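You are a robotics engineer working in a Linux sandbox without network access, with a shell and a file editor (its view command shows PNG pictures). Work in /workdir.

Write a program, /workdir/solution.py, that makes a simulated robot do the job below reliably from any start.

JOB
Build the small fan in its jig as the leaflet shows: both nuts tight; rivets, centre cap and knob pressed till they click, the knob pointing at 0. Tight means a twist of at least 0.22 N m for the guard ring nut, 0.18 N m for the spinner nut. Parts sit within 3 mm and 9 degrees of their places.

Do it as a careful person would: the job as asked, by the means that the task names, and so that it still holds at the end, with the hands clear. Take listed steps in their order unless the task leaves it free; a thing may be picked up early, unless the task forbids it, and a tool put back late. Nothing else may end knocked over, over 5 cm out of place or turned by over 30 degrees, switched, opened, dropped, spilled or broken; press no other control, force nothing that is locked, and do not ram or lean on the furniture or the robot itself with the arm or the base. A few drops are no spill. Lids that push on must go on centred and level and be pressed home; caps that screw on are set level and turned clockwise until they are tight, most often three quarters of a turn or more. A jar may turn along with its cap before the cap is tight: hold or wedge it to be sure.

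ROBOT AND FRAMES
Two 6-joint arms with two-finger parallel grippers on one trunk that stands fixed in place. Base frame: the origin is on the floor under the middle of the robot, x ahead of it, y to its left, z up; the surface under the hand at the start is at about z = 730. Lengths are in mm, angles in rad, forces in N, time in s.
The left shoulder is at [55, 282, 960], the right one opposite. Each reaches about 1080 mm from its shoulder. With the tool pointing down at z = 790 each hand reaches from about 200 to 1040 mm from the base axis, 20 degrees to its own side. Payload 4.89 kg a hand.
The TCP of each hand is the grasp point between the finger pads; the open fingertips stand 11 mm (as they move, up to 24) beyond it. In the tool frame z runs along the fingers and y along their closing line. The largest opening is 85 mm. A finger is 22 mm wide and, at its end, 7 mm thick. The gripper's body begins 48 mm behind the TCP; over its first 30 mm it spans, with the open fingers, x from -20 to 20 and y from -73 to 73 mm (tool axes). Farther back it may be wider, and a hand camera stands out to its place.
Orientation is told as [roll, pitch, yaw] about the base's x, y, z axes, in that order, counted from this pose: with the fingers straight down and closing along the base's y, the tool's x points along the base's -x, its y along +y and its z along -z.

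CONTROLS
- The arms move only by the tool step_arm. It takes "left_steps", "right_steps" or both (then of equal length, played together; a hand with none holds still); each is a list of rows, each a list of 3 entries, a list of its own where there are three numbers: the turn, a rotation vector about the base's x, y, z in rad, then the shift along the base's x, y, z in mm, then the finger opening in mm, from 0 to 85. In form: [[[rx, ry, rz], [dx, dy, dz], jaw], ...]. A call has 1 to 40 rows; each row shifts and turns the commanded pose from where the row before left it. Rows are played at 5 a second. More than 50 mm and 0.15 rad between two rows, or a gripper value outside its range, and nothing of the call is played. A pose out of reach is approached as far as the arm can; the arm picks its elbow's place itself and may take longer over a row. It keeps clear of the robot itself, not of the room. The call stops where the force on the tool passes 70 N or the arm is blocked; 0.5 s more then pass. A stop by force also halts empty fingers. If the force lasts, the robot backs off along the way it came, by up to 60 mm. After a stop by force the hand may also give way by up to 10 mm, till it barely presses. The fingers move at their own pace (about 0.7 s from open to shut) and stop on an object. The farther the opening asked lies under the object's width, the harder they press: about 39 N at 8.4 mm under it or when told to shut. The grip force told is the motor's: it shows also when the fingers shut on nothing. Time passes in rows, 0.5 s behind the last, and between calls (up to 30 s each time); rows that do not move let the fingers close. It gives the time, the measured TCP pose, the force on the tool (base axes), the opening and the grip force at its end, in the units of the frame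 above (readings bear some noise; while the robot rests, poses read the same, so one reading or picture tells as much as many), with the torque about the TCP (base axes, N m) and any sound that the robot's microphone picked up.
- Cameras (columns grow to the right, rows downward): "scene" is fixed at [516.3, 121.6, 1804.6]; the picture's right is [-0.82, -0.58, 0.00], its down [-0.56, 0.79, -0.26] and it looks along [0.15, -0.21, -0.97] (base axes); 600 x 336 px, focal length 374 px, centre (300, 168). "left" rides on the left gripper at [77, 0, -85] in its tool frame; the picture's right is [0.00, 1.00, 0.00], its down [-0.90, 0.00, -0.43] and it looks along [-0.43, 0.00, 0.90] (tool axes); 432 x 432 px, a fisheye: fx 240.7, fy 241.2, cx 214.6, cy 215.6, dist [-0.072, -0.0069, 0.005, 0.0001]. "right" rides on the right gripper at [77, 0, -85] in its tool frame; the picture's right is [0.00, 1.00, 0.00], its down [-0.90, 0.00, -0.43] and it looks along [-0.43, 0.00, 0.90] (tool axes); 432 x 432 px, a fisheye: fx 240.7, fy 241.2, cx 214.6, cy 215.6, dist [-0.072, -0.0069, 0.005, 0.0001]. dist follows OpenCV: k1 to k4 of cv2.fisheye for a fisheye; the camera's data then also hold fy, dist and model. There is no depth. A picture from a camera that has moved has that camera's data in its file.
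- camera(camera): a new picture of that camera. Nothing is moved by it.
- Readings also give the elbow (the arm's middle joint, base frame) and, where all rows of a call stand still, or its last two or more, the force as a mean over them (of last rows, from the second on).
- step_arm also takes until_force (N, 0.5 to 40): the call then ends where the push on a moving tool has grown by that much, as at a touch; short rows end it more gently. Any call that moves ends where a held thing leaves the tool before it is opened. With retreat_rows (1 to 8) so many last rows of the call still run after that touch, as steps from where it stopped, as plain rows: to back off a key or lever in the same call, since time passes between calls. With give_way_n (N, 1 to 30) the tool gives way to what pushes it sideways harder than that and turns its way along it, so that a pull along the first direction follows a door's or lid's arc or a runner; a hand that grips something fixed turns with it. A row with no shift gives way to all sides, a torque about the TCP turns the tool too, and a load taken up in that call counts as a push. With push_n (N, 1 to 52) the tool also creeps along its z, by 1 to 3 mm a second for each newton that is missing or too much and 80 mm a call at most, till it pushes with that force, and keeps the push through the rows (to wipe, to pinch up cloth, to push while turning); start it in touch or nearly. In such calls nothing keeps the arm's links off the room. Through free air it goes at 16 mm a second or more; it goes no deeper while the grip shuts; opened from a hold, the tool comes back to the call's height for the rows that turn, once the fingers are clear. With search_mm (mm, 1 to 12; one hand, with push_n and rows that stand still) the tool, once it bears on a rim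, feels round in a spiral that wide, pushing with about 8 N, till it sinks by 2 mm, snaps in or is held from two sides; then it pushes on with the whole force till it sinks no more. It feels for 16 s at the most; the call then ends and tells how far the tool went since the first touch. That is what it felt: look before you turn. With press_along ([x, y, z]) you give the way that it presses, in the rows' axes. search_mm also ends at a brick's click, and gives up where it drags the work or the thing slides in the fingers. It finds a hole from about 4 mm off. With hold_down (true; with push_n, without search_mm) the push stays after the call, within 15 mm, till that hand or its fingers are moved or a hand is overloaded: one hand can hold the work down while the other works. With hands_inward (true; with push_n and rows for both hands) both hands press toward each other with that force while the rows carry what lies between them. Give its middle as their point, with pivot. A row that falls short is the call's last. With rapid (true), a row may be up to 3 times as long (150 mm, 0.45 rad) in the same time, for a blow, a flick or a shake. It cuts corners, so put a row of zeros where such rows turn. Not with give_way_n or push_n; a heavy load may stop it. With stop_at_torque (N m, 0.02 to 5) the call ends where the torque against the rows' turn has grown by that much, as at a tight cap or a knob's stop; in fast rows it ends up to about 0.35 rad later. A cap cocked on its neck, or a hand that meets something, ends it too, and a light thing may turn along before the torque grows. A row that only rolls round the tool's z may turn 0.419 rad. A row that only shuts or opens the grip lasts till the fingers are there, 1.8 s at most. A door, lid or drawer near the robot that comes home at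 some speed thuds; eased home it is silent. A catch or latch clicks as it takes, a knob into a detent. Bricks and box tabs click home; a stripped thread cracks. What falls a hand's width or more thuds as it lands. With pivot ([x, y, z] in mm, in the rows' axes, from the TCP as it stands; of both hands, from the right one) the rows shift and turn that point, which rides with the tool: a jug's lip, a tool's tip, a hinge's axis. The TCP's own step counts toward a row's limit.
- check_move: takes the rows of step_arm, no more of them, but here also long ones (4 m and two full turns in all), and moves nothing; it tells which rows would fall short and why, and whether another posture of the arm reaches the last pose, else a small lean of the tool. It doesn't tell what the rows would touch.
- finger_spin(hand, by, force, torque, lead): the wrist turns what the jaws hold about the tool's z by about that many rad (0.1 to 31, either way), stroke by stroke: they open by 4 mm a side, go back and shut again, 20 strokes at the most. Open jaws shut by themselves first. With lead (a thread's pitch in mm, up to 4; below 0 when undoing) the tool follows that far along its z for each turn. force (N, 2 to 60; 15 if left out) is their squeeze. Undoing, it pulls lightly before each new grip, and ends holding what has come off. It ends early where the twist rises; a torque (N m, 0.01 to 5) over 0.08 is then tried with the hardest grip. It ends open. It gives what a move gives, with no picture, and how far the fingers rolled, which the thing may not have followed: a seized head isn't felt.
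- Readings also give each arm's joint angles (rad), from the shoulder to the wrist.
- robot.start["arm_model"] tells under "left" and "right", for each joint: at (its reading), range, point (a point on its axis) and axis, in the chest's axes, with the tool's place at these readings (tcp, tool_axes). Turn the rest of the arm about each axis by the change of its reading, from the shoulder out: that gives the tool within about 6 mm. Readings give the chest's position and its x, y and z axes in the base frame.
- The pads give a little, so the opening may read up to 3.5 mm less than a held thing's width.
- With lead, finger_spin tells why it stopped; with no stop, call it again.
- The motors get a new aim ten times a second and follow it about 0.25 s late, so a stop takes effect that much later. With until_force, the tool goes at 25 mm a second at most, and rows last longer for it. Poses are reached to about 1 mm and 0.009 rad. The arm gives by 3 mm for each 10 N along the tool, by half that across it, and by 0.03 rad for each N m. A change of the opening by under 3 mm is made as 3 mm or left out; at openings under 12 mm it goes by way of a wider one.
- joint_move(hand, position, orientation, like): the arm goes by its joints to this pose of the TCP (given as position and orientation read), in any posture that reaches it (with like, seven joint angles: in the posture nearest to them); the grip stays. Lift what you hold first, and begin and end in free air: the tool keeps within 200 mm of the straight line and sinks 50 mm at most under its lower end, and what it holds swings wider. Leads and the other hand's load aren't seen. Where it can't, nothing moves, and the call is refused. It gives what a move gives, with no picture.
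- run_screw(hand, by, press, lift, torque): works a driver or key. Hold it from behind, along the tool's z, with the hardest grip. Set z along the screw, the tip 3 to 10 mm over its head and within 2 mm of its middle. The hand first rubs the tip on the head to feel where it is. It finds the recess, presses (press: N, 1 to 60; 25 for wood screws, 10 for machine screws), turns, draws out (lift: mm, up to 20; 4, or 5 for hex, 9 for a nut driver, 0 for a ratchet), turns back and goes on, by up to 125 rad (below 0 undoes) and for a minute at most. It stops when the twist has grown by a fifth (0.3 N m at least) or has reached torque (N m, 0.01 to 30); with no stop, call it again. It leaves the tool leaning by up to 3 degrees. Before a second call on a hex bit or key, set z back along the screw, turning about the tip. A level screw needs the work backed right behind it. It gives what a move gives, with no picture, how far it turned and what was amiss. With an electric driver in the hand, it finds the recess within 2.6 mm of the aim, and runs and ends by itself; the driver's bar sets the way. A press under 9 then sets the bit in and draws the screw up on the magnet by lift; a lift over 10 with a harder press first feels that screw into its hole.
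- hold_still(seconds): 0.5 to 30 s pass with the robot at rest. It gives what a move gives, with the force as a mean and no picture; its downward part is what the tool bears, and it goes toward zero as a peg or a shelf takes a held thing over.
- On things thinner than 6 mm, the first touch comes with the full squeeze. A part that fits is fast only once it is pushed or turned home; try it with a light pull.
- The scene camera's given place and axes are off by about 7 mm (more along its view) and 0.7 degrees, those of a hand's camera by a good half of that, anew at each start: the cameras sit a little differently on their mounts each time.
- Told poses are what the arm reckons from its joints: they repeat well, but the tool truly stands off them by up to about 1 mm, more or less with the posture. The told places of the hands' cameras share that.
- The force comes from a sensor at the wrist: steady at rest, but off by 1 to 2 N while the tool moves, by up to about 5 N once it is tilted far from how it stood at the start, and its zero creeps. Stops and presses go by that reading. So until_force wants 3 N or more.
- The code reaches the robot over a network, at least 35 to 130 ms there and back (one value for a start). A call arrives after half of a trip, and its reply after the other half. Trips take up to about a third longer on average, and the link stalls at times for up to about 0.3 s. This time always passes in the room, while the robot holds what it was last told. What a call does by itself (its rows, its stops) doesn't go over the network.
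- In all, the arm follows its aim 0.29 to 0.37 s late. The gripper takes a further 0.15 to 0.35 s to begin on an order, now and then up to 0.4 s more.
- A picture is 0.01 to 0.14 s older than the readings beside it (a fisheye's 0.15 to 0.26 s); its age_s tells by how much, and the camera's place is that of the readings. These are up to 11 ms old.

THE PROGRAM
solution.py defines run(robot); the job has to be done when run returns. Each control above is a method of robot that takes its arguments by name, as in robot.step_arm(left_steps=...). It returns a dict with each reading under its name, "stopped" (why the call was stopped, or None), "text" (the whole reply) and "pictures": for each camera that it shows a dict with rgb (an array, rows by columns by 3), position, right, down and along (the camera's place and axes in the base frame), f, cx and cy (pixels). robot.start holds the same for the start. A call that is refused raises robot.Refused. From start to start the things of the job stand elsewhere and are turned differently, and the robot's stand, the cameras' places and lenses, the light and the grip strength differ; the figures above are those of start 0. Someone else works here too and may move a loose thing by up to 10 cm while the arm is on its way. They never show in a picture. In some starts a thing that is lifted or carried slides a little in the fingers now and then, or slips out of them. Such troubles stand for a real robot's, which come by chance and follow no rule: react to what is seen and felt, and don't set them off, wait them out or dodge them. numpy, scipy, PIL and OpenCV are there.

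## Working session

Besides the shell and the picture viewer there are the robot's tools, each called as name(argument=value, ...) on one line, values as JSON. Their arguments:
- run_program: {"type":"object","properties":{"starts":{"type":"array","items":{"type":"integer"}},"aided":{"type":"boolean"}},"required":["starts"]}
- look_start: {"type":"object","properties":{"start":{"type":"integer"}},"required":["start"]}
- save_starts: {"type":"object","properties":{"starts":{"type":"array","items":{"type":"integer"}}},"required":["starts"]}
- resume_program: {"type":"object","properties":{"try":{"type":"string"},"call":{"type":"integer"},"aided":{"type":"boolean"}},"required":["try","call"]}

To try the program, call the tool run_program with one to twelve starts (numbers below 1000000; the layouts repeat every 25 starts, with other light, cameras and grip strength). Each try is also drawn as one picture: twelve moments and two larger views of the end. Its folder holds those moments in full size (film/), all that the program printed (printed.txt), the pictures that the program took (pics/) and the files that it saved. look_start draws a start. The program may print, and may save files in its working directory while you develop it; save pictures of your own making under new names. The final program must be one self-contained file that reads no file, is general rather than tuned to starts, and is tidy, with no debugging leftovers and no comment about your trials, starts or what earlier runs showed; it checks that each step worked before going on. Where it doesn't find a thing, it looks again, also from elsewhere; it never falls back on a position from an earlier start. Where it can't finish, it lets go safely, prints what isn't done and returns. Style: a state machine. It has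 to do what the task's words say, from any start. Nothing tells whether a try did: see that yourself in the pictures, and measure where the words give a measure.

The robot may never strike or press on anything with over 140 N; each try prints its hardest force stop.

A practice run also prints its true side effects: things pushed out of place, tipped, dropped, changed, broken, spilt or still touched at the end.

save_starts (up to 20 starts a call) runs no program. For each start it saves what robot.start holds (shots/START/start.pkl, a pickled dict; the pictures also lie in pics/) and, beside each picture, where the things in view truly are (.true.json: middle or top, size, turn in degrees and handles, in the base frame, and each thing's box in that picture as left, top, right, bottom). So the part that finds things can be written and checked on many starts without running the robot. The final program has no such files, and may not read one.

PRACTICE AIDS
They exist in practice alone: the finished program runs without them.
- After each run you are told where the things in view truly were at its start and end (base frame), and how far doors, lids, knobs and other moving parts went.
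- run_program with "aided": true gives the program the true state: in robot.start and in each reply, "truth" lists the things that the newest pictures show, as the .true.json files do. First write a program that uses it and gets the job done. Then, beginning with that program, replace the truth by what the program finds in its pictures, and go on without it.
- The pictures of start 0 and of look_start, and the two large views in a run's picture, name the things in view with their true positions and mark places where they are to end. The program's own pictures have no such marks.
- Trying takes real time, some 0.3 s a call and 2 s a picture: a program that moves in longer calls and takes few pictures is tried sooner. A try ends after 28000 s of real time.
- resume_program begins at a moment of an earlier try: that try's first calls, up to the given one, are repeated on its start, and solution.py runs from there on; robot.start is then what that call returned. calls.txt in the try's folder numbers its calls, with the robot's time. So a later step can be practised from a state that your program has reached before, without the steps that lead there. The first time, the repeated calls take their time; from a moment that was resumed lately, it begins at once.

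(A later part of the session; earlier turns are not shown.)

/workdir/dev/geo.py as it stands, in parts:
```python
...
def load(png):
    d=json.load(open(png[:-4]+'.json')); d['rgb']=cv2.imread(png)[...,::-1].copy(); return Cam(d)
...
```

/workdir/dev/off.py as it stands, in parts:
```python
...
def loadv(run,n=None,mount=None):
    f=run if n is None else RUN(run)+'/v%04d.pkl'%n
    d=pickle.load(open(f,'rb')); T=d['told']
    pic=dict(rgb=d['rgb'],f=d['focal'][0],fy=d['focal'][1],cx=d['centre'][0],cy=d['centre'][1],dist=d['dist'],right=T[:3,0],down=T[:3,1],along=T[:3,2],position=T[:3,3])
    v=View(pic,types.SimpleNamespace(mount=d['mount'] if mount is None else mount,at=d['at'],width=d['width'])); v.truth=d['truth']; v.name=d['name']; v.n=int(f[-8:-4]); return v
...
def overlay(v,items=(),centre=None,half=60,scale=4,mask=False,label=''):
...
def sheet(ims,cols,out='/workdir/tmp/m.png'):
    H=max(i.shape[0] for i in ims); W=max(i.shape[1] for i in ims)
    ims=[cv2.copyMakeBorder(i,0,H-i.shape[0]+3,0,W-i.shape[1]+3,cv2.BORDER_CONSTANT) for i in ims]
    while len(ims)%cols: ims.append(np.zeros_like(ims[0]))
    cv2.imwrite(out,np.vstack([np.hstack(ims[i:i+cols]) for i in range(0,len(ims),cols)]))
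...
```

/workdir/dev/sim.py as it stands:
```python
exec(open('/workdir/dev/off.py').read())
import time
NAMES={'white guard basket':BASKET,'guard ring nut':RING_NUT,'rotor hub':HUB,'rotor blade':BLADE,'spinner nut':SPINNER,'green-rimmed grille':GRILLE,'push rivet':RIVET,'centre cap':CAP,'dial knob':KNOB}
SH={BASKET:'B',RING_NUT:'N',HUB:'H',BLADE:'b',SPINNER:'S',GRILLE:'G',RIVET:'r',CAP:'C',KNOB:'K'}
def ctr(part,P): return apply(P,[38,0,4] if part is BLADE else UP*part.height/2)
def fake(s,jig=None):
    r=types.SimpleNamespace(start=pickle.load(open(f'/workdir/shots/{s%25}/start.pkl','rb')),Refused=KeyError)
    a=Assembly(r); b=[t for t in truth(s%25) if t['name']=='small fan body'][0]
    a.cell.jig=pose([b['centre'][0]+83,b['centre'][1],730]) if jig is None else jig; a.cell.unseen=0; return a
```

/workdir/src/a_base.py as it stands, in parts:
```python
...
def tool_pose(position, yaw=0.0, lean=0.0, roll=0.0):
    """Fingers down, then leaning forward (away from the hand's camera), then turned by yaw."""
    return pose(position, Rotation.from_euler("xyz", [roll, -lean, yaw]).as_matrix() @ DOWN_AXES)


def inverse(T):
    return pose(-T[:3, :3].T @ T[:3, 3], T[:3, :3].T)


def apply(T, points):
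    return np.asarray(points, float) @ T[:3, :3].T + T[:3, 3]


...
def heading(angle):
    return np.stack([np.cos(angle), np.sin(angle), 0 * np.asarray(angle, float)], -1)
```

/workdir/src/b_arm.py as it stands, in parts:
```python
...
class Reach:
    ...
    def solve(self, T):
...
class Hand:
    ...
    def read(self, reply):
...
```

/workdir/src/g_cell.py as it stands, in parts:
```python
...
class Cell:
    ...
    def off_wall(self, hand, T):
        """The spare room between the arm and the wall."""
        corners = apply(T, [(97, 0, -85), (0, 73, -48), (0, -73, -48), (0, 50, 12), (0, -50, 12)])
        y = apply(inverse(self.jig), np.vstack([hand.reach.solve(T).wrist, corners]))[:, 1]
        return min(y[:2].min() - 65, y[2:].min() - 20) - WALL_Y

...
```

View /workdir/runs/021_start2/film.png

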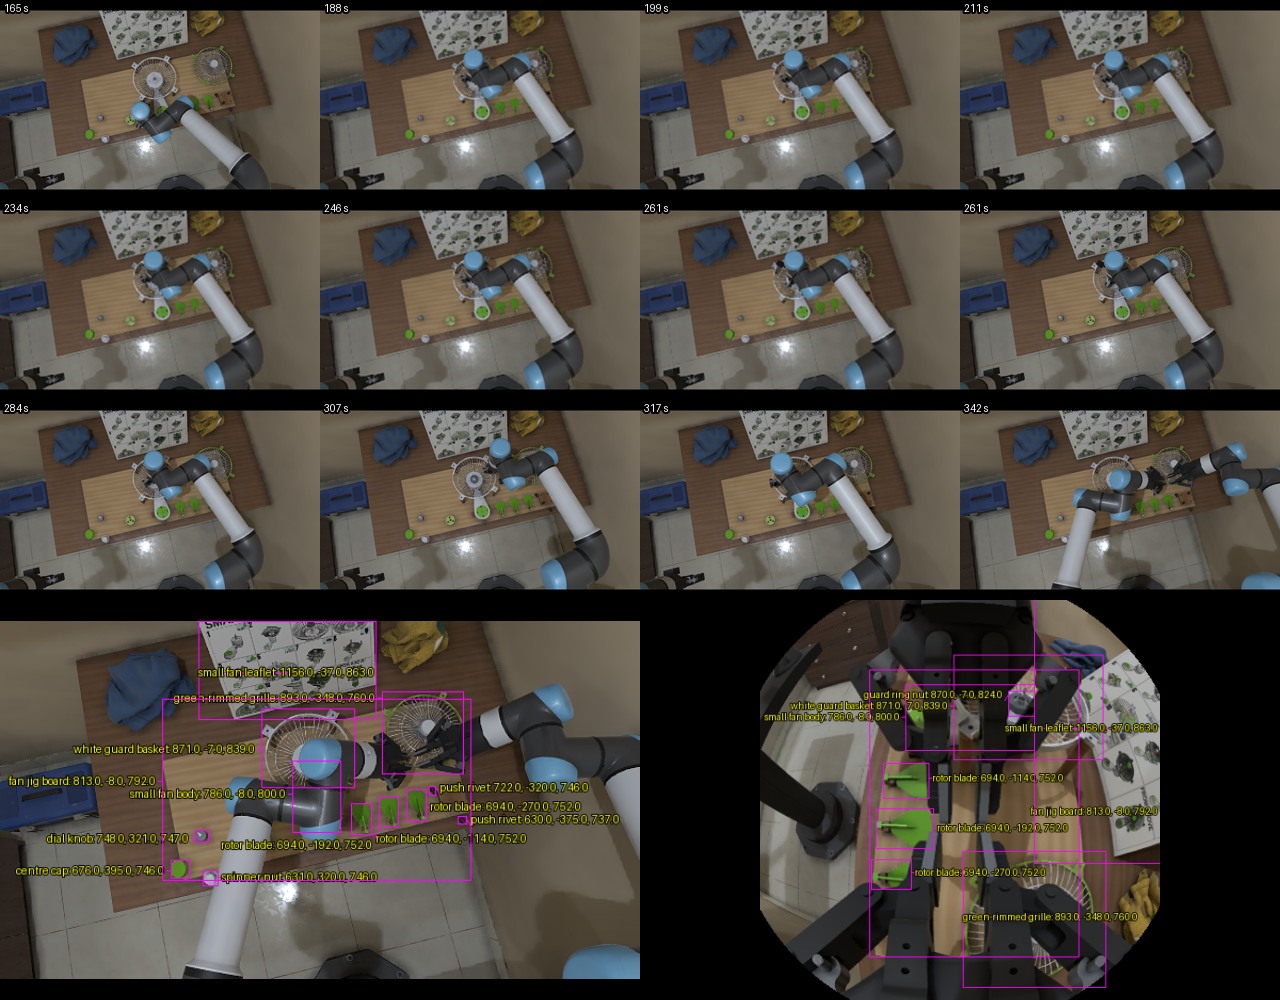

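```bash
cd /workdir && python3 - <<'E'
exec(open('/workdir/dev/sim.py').read())
a=fake(2); c=a.cell; R=c.right.reach
print(R.base,R.length,R.neck,R.hand,R.offset, c.left.reach.offset)
d=pickle.load(open('shots/2/start.pkl','rb')); print(np.array(d['arm_model']['right']['point']),np.array(d['arm_model']['right']['axis']),d['arm_model']['right']['tcp'])
def fore(h,T):
    p=h.reach.solve(T); cen,w=p.wrist; flat=(cen-h.reach.base)[:2]
    b=np.arctan2(flat[1],flat[0])-np.arcsin(h.reach.offset/np.hypot(*flat)); side=heading(b+np.pi/2)
    return apply(inverse(c.jig),np.array([cen,w,w-h.reach.offset*side])).round()
print(fore(c.right,tool_pose([775.1,-261.6,956.8],-1.566,-0.806)))
print(fore(c.right,tool_pose([777.4,-252.3,932.6],-1.566,-0.806)))
print(fore(c.right,tool_pose([746.6,-426.2,787.4],0,-0.3)))
print(fore(c.right,tool_pose([883.3,-420.9,895.2],0,-0.3)))
print(c.off_wall(c.right,tool_pose([775.1,-261.6,956.8],-1.566,-0.806)))
E
grep -h "forearm" runs/*/log.txt | cut -c1-200 | grep -v "^SETB" | head -20; grep -l forearm runs/*/log.txt
```

```text
[  60.  -419.9  960. ] 817.0059328611328 99.99604000000006 242.01931 134.05709999999996 -134.02219
[[  60.  -420.     0. ]
 [  50.9 -282.3    0. ]
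 [  50.9 -282.3    0. ]
 [ 144.8 -407.4  416.3]
 [ 530.2 -381.9  349.1]
 [ 521.8 -255.1  349.1]
 [ 621.6 -248.5  249.1]] [[ 0.    0.    1.  ]
 [-0.07  1.    0.  ]
 [ 0.    0.    0.  ]
 [-0.07  1.    0.  ]
 [ 0.07 -1.    0.  ]
 [-1.   -0.07 -0.  ]
 [ 0.   -0.   -1.  ]] [621.6, -248.6, 107.1]
[[ -91. -428.  394.]
 [-186. -408.  416.]
 [-215. -539.  416.]]
[[ -89. -419.  370.]
 [-185. -400.  391.]
 [-211. -531.  391.]]
[[ -49. -418.  289.]
 [-143. -401.  318.]
 [-168. -532.  318.]]
[[  88. -413.  396.]
 [  -7. -398.  426.]
 [ -27. -531.  426.]]
106.77941467783751
#14 t33 R  23r d[-211.4, -446.6, 120.0] j85 -> 519.9,-469.3,1059.5 o 0.005,0,0 F 0.4,0.1,-0.3 T -0.04,0.06,-0.01 w 85.2/0 the right forearm leant on something, up to 8 N
#15 t39 L  26r d[216.4, -478.4, -80.0] j85 -> 736.6,-8.4,980.4 o 0,0,0 F -0.2,0.3,-0.3 T -0.05,-0.03,0 w 85.2/0 the right forearm leant on something, up to 11 N
#17 t42 L  10r d[-45.0, -0.1, -60.0] j85 -> 691.1,-7.8,920.4 o 0,-0.498,-0.003 F 1.2,-0.1,-0.4 T -0.01,0.1,0.01 w 85.2/0 the right forearm leant on something, up to 9 N
#19 t48 L  25r d[39.9, 15.1, 20.0] j85 -> 731,6.4,940.3 o -0.003,-0.003,1.571 F -0.1,0.2,0.1 T -0.03,-0.02,0 w 85.2/0 the right forearm leant on something, up to 4 N
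#21 t53 L  23r d[20.1, -15.0, -35.0] j85 -> 751.3,-7.8,905.2 o -0.002,0.3,0 F -1.5,0,0.7 T -0.01,-0.22,0.02 w 85.2/0 the right forearm leant on something, up to 4 N
#23 t58 L  23r d[-20.0, -15.0, 35.0] j85 -> 731.2,-23.3,940.4 o -0.003,0.002,-1.571 F -0.6,0.1,0.6 T -0.01,-0.07,0 w 85.2/0 the right forearm leant on something, up to 5 N
#25 t65 L  23r d[-36.9, 185.8, -6.5] j85 -> 694.3,162.4,933.5 o 0.002,0.299,-0.002 F -0.8,-0.4,0.8 T 0.06,-0.14,-0.01 w 85.2/0 the right forearm leant on something, up to 5 N
#27 t68 L  11r d[0.1, 160.0, 0.0] j85 -> 694.4,322.4,933.9 o 0.002,0.299,-0.002 F -1.2,-0.5,0.6 T 0.07,-0.17,-0.01 w 85.2/0 the right forearm leant on something, up to 6 N
#29 t70 L  11r d[144.3, -37.4, -35.9] j85 -> 838.7,285.2,897.7 o 0.002,0.299,-0.002 F -1,-0.2,1.2 T 0.03,-0.18,0.01 w 85.2/0 the right forearm leant on something, up to 4 N
#31 t73 L  8r d[0.0, 90.0, 0.0] j85 -> 838.6,375.2,897.5 o 0.002,0.299,-0.002 F -0.8,-0.4,0.7 T 0.07,-0.15,-0.02 w 85.2/0 the right forearm leant on something, up to 6 N
#33 t76 L  14r d[-213.7, -30.0, -77.4] j85 -> 624.5,345.2,820.1 o 0.002,0.299,-0.002 F -1.2,-0.1,0.9 T 0.01,-0.18,0 w 85.2/0 the right forearm leant on something, up to 6 N
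#35 t79 L  8r d[0.0, 90.0, 0.0] j85 -> 624.7,435,820.4 o 0.002,0.299,-0.002 F -1.2,-0.2,1 T 0.02,-0.21,-0.01 w 85.2/0 the right forearm leant on something, up to 6 N
#39 t84 L  8r d[0.0, 90.0, 0.0] j85 -> 607.8,315.1,820.1 o 0.002,0.299,-0.002 F -0.8,0.1,0.2 T -0.02,-0.09,0.02 w 85.2/0 the right forearm leant on something, up to 6 N
#41 t88 L  14r d[81.9, -225.0, 12.9] j85 -> 689.5,90.4,832.8 o 0.002,0.3,-0.002 F -0.9,-0.5,0.9 T 0.05,-0.14,-0.01 w 85.2/0 the right forearm leant on something, up to 6 N
#43 t90 L  8r d[2.3, 90.0, -15.8] j85 -> 692.2,179.8,817.4 o 0.002,0.299,-0.002 F -1.6,-0.2,0.7 T 0.03,-0.22,0 w 85.2/0 the right forearm leant on something, up to 6 N
#45 t92 L  8r d[-66.9, -56.0, -9.0] j85 -> 625,123.9,808.4 o 0.002,0.299,-0.002 F -0.7,-0.3,1.4 T 0.05,-0.14,0.01 w 85.2/0 the right forearm leant on something, up to 6 N
#47 t95 L  8r d[-1.1, 90.0, 8.0] j85 -> 624.6,214.1,816.2 o 0.002,0.3,-0.002 F -1.1,-0.4,0.7 T 0.06,-0.19,-0.02 w 85.2/0 the right forearm leant on something, up to 6 N
#49 t98 L  14r d[130.7, -147.0, 13.8] j85 -> 754.9,67.4,830.6 o 0.002,0.299,-0.002 F -0.5,-0.1,1.1 T 0.01,-0.1,0.02 w 85.2/0 the right forearm leant on something, up to 5 N
#51 t101 L  10r d[2.3, 90.0, -15.8] j85 -> 757.2,157.1,814.9 o 0.002,0.299,-0.002 F -1.3,0.2,0.8 T -0.03,-0.18,0.02 w 85.2/0 the right forearm leant on something, up to 9 N
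#53 t106 L  21r d[-237.4, 313.0, 245.7] j85 -> 519.7,469.9,1059.5 o 0,-0.002,-0.002 F -0.6,-0.5,-0.3 T 0.08,-0.08,0 w 85.2/0 the right forearm leant on something, up to 8 N
runs/018_start34/log.txt
runs/018_start39/log.txt
runs/018_start44/log.txt
runs/019_start2/log.txt
runs/019_start9/log.txt
runs/021_start2/log.txt
```

```bash
cd /workdir && cat > tmp/th.py <<'E'
exec(open('/workdir/dev/sim.py').read())
ALL={p.name:p for p in NAMES.values()}
ims=[]
for r,pat in [('019_start9','fit*bring*'),('019_start2','fit*bring_gua*'),('019_start10','fit*bring_[kcs]*')]:
    seen=set()
    for f in sorted(glob.glob(f'/workdir/runs/{r}/{pat}')):
        name,g,P,ns=pickle.load(open(f,'rb'))
        if name in seen and name!='guard ring nut': continue
        seen.add(name); p=ALL[name]; v=loadv('/workdir/runs/'+r,ns[0]); big=p.radius>50
        ims.append(overlay(v,[(p.shape,P)],centre=[215,215] if big else apply(P,p.middle),half=210 if big else 70,scale=1 if big else 3))
sheet(ims[:12],4)
E
python3 tmp/th.py
```

```text
(no output)
```

View /workdir/tmp/m.png

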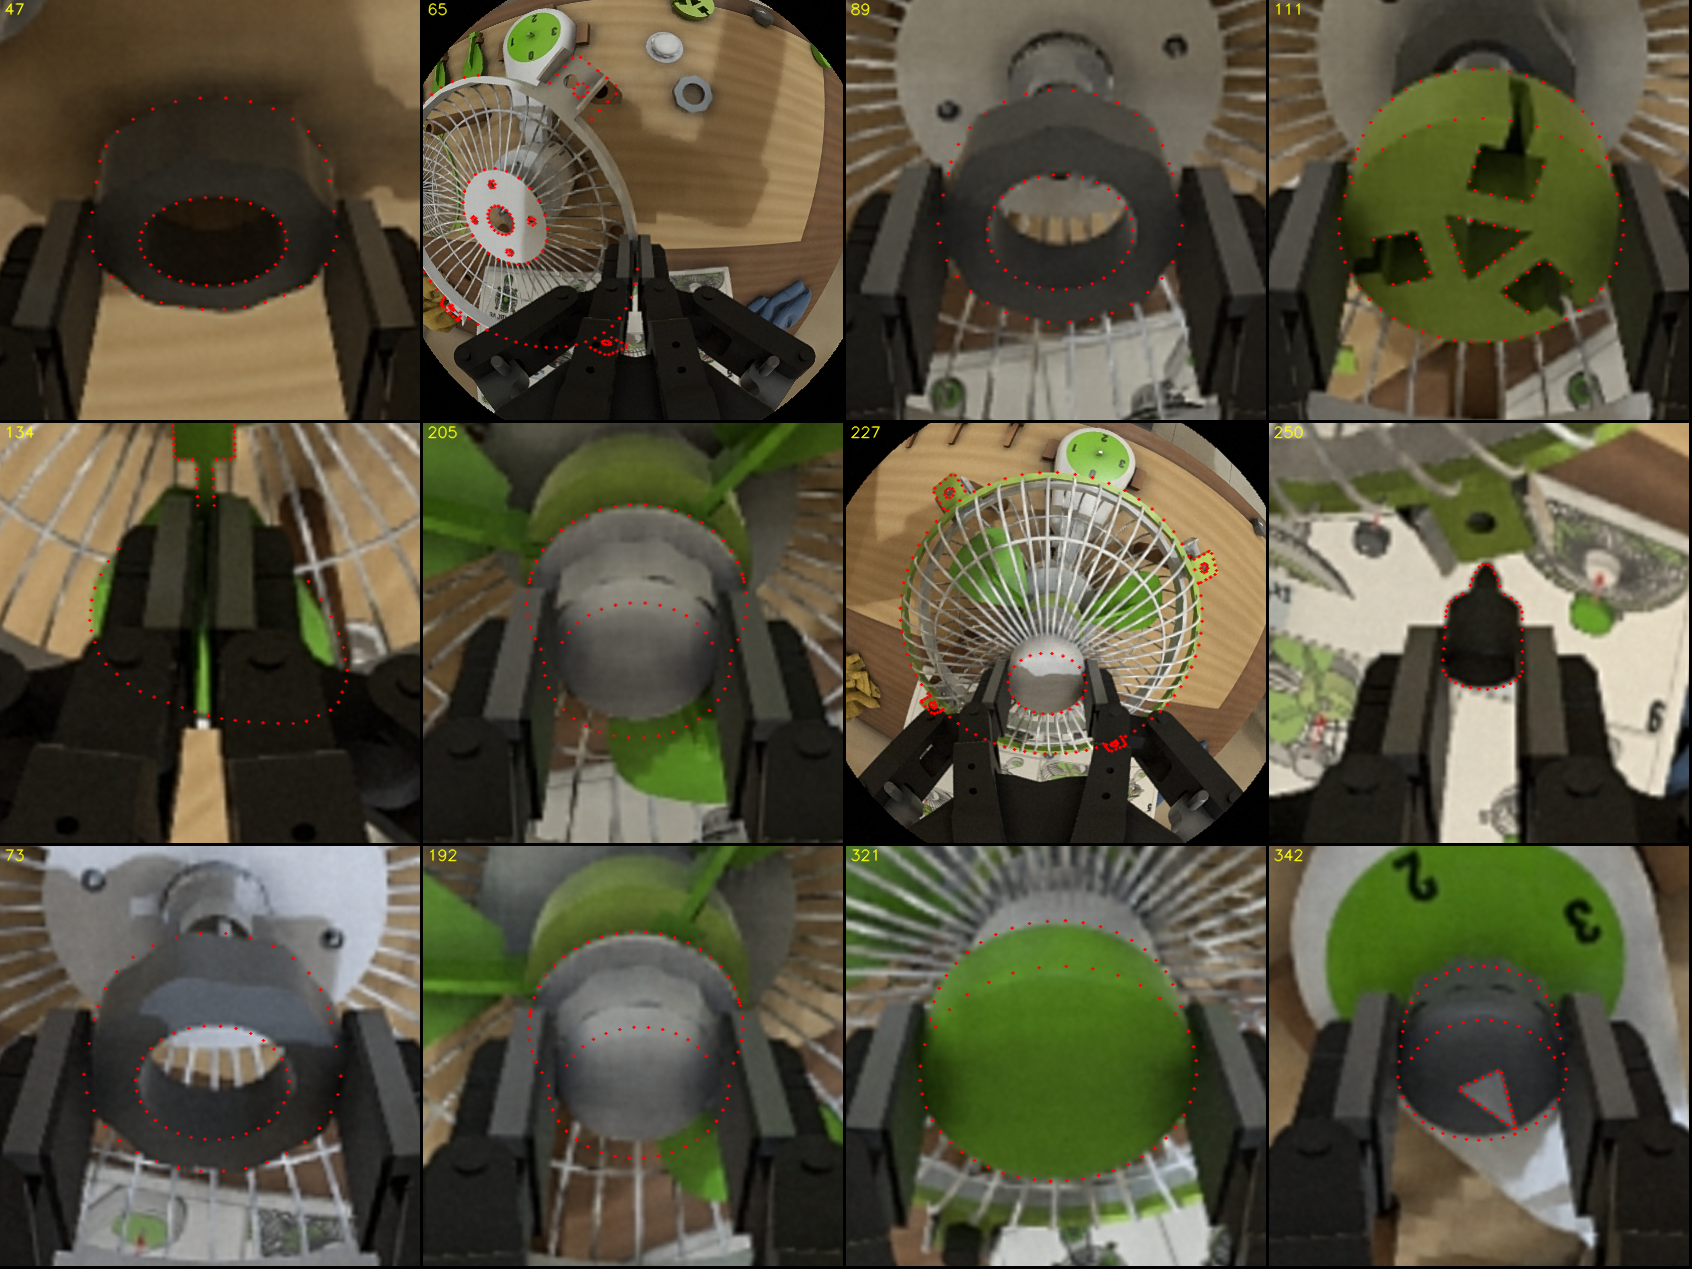

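```bash
cd /workdir && wc -l src/*.py && cat build.sh && cat src/a_base.py src/b_arm.py
```

```text
   89 src/a_base.py
  161 src/b_arm.py
  263 src/c_vision.py
   81 src/d_jig.py
  375 src/e_parts.py
   79 src/f_find.py
  177 src/g_cell.py
   96 src/h_plan.py
  335 src/i_job.py
 1656 total
#!/bin/bash
# build.sh [dev files]: without one, the plain program
cd /workdir
if [ -n "$1" ]; then cat src/*.py dev/harness.py dev/main.py $(for f in "$@"; do [ $f != dev/main.py ] && echo $f; done) > solution.py; else cat src/*.py > solution.py; fi
python3 - <<'P'
import ast,builtins,symtable
s=open('/workdir/solution.py').read(); t=symtable.symtable(s,'s','exec')
known={x.get_name() for x in t.get_symbols() if x.is_assigned() or x.is_imported() or x.is_namespace()}|set(dir(builtins))
def walk(t):
    for x in t.get_symbols():
        if x.is_global() and x.is_referenced() and x.get_name() not in known: print('UNDEFINED',x.get_name(),'in',t.get_name())
    for c in t.get_children(): walk(c)
walk(t); print('built',s.count('\n'),'lines')
P
"""Build the small fan in its jig.

Lengths are in mm, angles in rad.  Poses are 4 x 4 matrices.  The jig frame has its origin on the
motor's axis at the height of the table top, with x pointing from the dial to the motor.
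"""
from collections import Counter, namedtuple
from copy import copy
from functools import lru_cache

import cv2
import numpy as np
from scipy.ndimage import map_coordinates, maximum_filter
from scipy.spatial.transform import Rotation

UP = np.array([0.0, 0.0, 1.0])
DOWN_AXES = np.diag([-1.0, 1.0, -1.0])


class Setback(Exception):
    """A step did not work this time; it may be tried again."""


# ---------------------------------------------------------------- poses

def turn(vector):
    return Rotation.from_rotvec(vector).as_matrix()


def pose(position=(0, 0, 0), axes=None, yaw=0.0):
    T = np.eye(4)
    T[:3, :3] = turn([0, 0, yaw]) if axes is None else axes
    T[:3, 3] = position
    return T


def tool_pose(position, yaw=0.0, lean=0.0, roll=0.0):
    """Fingers down, then leaning forward (away from the hand's camera), then turned by yaw."""
    return pose(position, Rotation.from_euler("xyz", [roll, -lean, yaw]).as_matrix() @ DOWN_AXES)


def inverse(T):
    return pose(-T[:3, :3].T @ T[:3, 3], T[:3, :3].T)


def apply(T, points):
    return np.asarray(points, float) @ T[:3, :3].T + T[:3, 3]


def shifted(T, by):
    return pose(T[:3, 3] + by, T[:3, :3])


def raised(T, height):
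    return shifted(T, UP * height)


def nudged(T, step):
    """T moved in its own frame by three lengths and three turns."""
    return T @ pose(step[:3], turn(step[3:]))


def difference(A, B):
    """The shift and the turn, in base axes, that lead from A to B."""
    return B[:3, 3] - A[:3, 3], Rotation.from_matrix(B[:3, :3] @ A[:3, :3].T).as_rotvec()


def distance(A, B):
    return float(np.linalg.norm(A[:3, 3] - B[:3, 3]))


def yaw_of(T):
    return float(np.arctan2(T[1, 0] - T[0, 1], T[0, 0] + T[1, 1]))


def tilt_of(T):
    return float(np.arccos(np.clip(T[2, 2], -1, 1)))


def wrap(angle, period=2 * np.pi):
    return (angle + period / 2) % period - period / 2


def unit(v):
    return v / (np.linalg.norm(v, axis=-1, keepdims=True) + 1e-12)


def heading(angle):
    return np.stack([np.cos(angle), np.sin(angle), 0 * np.asarray(angle, float)], -1)


# ---------------------------------------------------------------- the arms

CAMERA_PLACE, CAMERA_AXIS = np.array([77.0, 0.0, -85.0]), np.array([-0.43, 0.0, 0.903])
OPEN = 85.0


def fingertip(opening):
    """How far the fingertips stand beyond the TCP; they advance as the linkage closes."""
    swing = (opening / 2 - 4.9) / 57.1
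    return 11.0 + 0.93 * (57.1 * np.sqrt(1 - swing ** 2) - 43.0)


@lru_cache(maxsize=None)
def hull(opening):
    """Points on the outside of the gripper and its camera, in the tool frame."""
    tip, half = fingertip(opening), opening / 2
    finger = [(11, half + out, tip - back) for out, back in (
        (0, 0), (3.5, 0), (7, 0), (0, 7), (9, 7), (0, 14), (11, 12), (13, 18), (17, 24), (21, 30))]
    sections = [*finger, (14, half + 24, tip - 36), (20, half + 31, -48), (20, 68, -72),
                *((20, y, -48) for y in np.arange(0, half + 20, 14))]
    points = [(x * a, y * b, z) for x, y, z in sections for a in (-1, -0.5, 0, 0.5, 1) for b in (-1, 1)]
    around = heading(np.arange(16) * np.pi / 8)
    body = [around * radius + UP * z for radius, z in ((30, -72), (40, -80), (42, -110), (46, -140), (46, -170))]
    box = np.array([(a, b, c) for a in (-20, 0, 20) for b in (-18, 0, 18) for c in (-20, 14)])
    return np.vstack([points, *body, CAMERA_PLACE + box])


# What is left of the arm's length, of the room before the trunk and of the wrist's range (below zero: nothing);
# the last joint's angle; where the wrist's joints are.
Posture = namedtuple("Posture", "stretch room supple roll wrist")


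class Reach:
    """Closed-form reach of one arm in its usual posture, from the robot's arm model."""

    def __init__(self, model, chest):
        points, axes = np.array(model["point"]) + chest, np.array(model["axis"])
        tcp, side = np.array(model["tcp"]) + chest, axes[1]

        def span(a, b):
            return np.linalg.norm(np.cross(b - a, side))

        self.base = points[0]
        self.length = span(points[1], points[3]) + span(points[3], points[4])
        self.neck = abs((points[6] - points[5]) @ axes[5])
        self.hand = abs((tcp - points[5]) @ axes[6])
        self.offset = (points[6] - points[0]) @ side
        self.roll_limit = model["range"][6][1] - 0.12

    def solve(self, T):
        x, z = T[:3, 0], T[:3, 2]
        centre = T[:3, 3] - self.hand * z
        flat = (centre - self.base)[:2]
        bearing = np.arctan2(flat[1], flat[0]) - np.arcsin(np.clip(self.offset / np.hypot(*flat), -1, 1))
        ahead = heading(bearing)
        across = np.array([-z[2] * ahead[0], -z[2] * ahead[1], z @ ahead])
        axis = unit(across)
        wrist = centre - self.neck * axis
        out, high = (wrist - self.base) @ ahead, wrist[2] - self.base[2]
        roll = np.arctan2(-axis @ T[:3, 1], -axis @ x)
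        supple = min(self.roll_limit - abs(roll), np.linalg.norm(across) - 0.45)
        return Posture(self.length - np.hypot(out, high), out - 215.0, 200.0 * supple, roll, np.array([centre, wrist]))


class Hand:
    """One arm with its gripper and camera."""

    def __init__(self, robot, name, start):
        self.robot, self.name = robot, name
        self.side = 1 if name == "left" else -1
        self.reach = Reach(start["arm_model"][name], np.array(start["chest position"]))
        self.mount = np.zeros(6)
        self.jaw, self.clicked = OPEN, False
        self.read(start)
        self.aim = self.at

    def read(self, reply):
        roll, pitch, yaw = reply[self.name + "_orientation"]
        self.at = tool_pose(reply[self.name + "_position"], yaw, -pitch, roll)
        self.force = np.array(reply[self.name + "_wrist_force"])
        self.width = reply[self.name + "_grip_width"]
        self.stopped, self.text = reply["stopped"] or "", reply["text"]
        self.clicked |= any(line.startswith("heard") and ("snap" in line or "click" in line)
                            for line in self.text.split("\n"))

    def play(self, path, rest=0, **options):
        """Play the poses as rows, then `rest` still rows.  True if nothing stopped the hand."""
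        path = list(path)
        path += [path[-1] if path else self.aim] * rest
        for first in range(0, len(path), 40):
            rows = []
            for T in path[first:first + 40]:
                shift, rotation = difference(self.aim, T)
                shift, rotation = shift.round(1), rotation.round(3)
                rows.append([rotation.tolist(), shift.tolist(), round(float(self.jaw), 1)])
                self.aim = pose(self.aim[:3, 3] + shift, turn(rotation) @ self.aim[:3, :3])
            self.read(self.robot.step_arm(**{self.name + "_steps": rows}, **options))
            if self.stopped or "out of reach" in self.text:
                self.aim = self.at
                return False
        return True

    def line(self, goal, stride=30.0, start=None):
        start = self.aim if start is None else start
        shift, rotation = difference(start, goal)
        count = int(max(1, np.ceil(np.linalg.norm(shift) / stride), np.ceil(np.linalg.norm(rotation) / 0.12)))
        return [pose(start[:3, 3] + shift * k / count, turn(rotation * k / count) @ start[:3, :3])
                for k in range(1, count + 1)]

    def glide(self, path, rest=2):
        """Follow the poses through free air.  At rest the aim is drawn toward where the hand truly is."""
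        if not self.play(path, rest):
            raise Setback(f"the {self.name} hand was held up: {self.stopped or 'out of reach'}")
        if rest >= 2:
            shift, rotation = difference(self.aim, self.at)
            self.aim = pose(self.aim[:3, 3] + shift * (1.0 if np.linalg.norm(shift) > 1.5 else 0.3),
                            turn(rotation * (1.0 if np.linalg.norm(rotation) > 0.018 else 0.3)) @ self.aim[:3, :3])

    def move(self, goal, stride=30.0, rest=2):
        self.glide(self.line(goal, stride), rest)

    def settle(self, goal, tolerance):
        """Move to the goal, and take out what the joints' dead band leaves by short hops."""
        self.move(goal, 10.0)
        for _ in range(4):
            shift, rotation = difference(self.at, goal)
            if np.linalg.norm(shift[:2]) < tolerance and np.linalg.norm(rotation) < 0.025 * tolerance:
                return
            hop = pose(goal[:3, 3] + UP * 2.5, turn([0, 0, 0.02]) @ goal[:3, :3])
            self.glide([hop, hop, goal])

    def touch(self, way, force, stride=2.0):
        """Shift by the vector till the hand meets something.  True if it did."""
        start = self.aim
        if self.play(self.line(shifted(start, way), stride), until_force=force):
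            return False
        if "as was asked" not in self.stopped:
            raise Setback(f"the {self.name} hand was held up: {self.stopped or 'out of reach'}")
        self.aim = shifted(start, unit(way) * (difference(start, self.at)[0] @ unit(way)))
        return True

    def press(self, force, **options):
        """Push straight down with the force, then ease off.  Returns the pose under the push."""
        self.play([], rest=7, push_n=force, press_along=[0, 0, -1], **options)
        pressed = self.at
        if not self.stopped:
            self.play([], rest=5, push_n=2.0, press_along=[0, 0, -1])
        self.aim = self.at
        return pressed

    def spin(self, **options):
        self.read(self.robot.finger_spin(hand=self.name, **options))
        self.aim, self.jaw = self.at, self.width

    def grip(self, opening):
        self.jaw = float(np.clip(opening, 0.0, OPEN))
        self.play([], rest=1)

    def picture(self):
        return View(self.robot.camera(camera=self.name)["pictures"][self.name], self)
```

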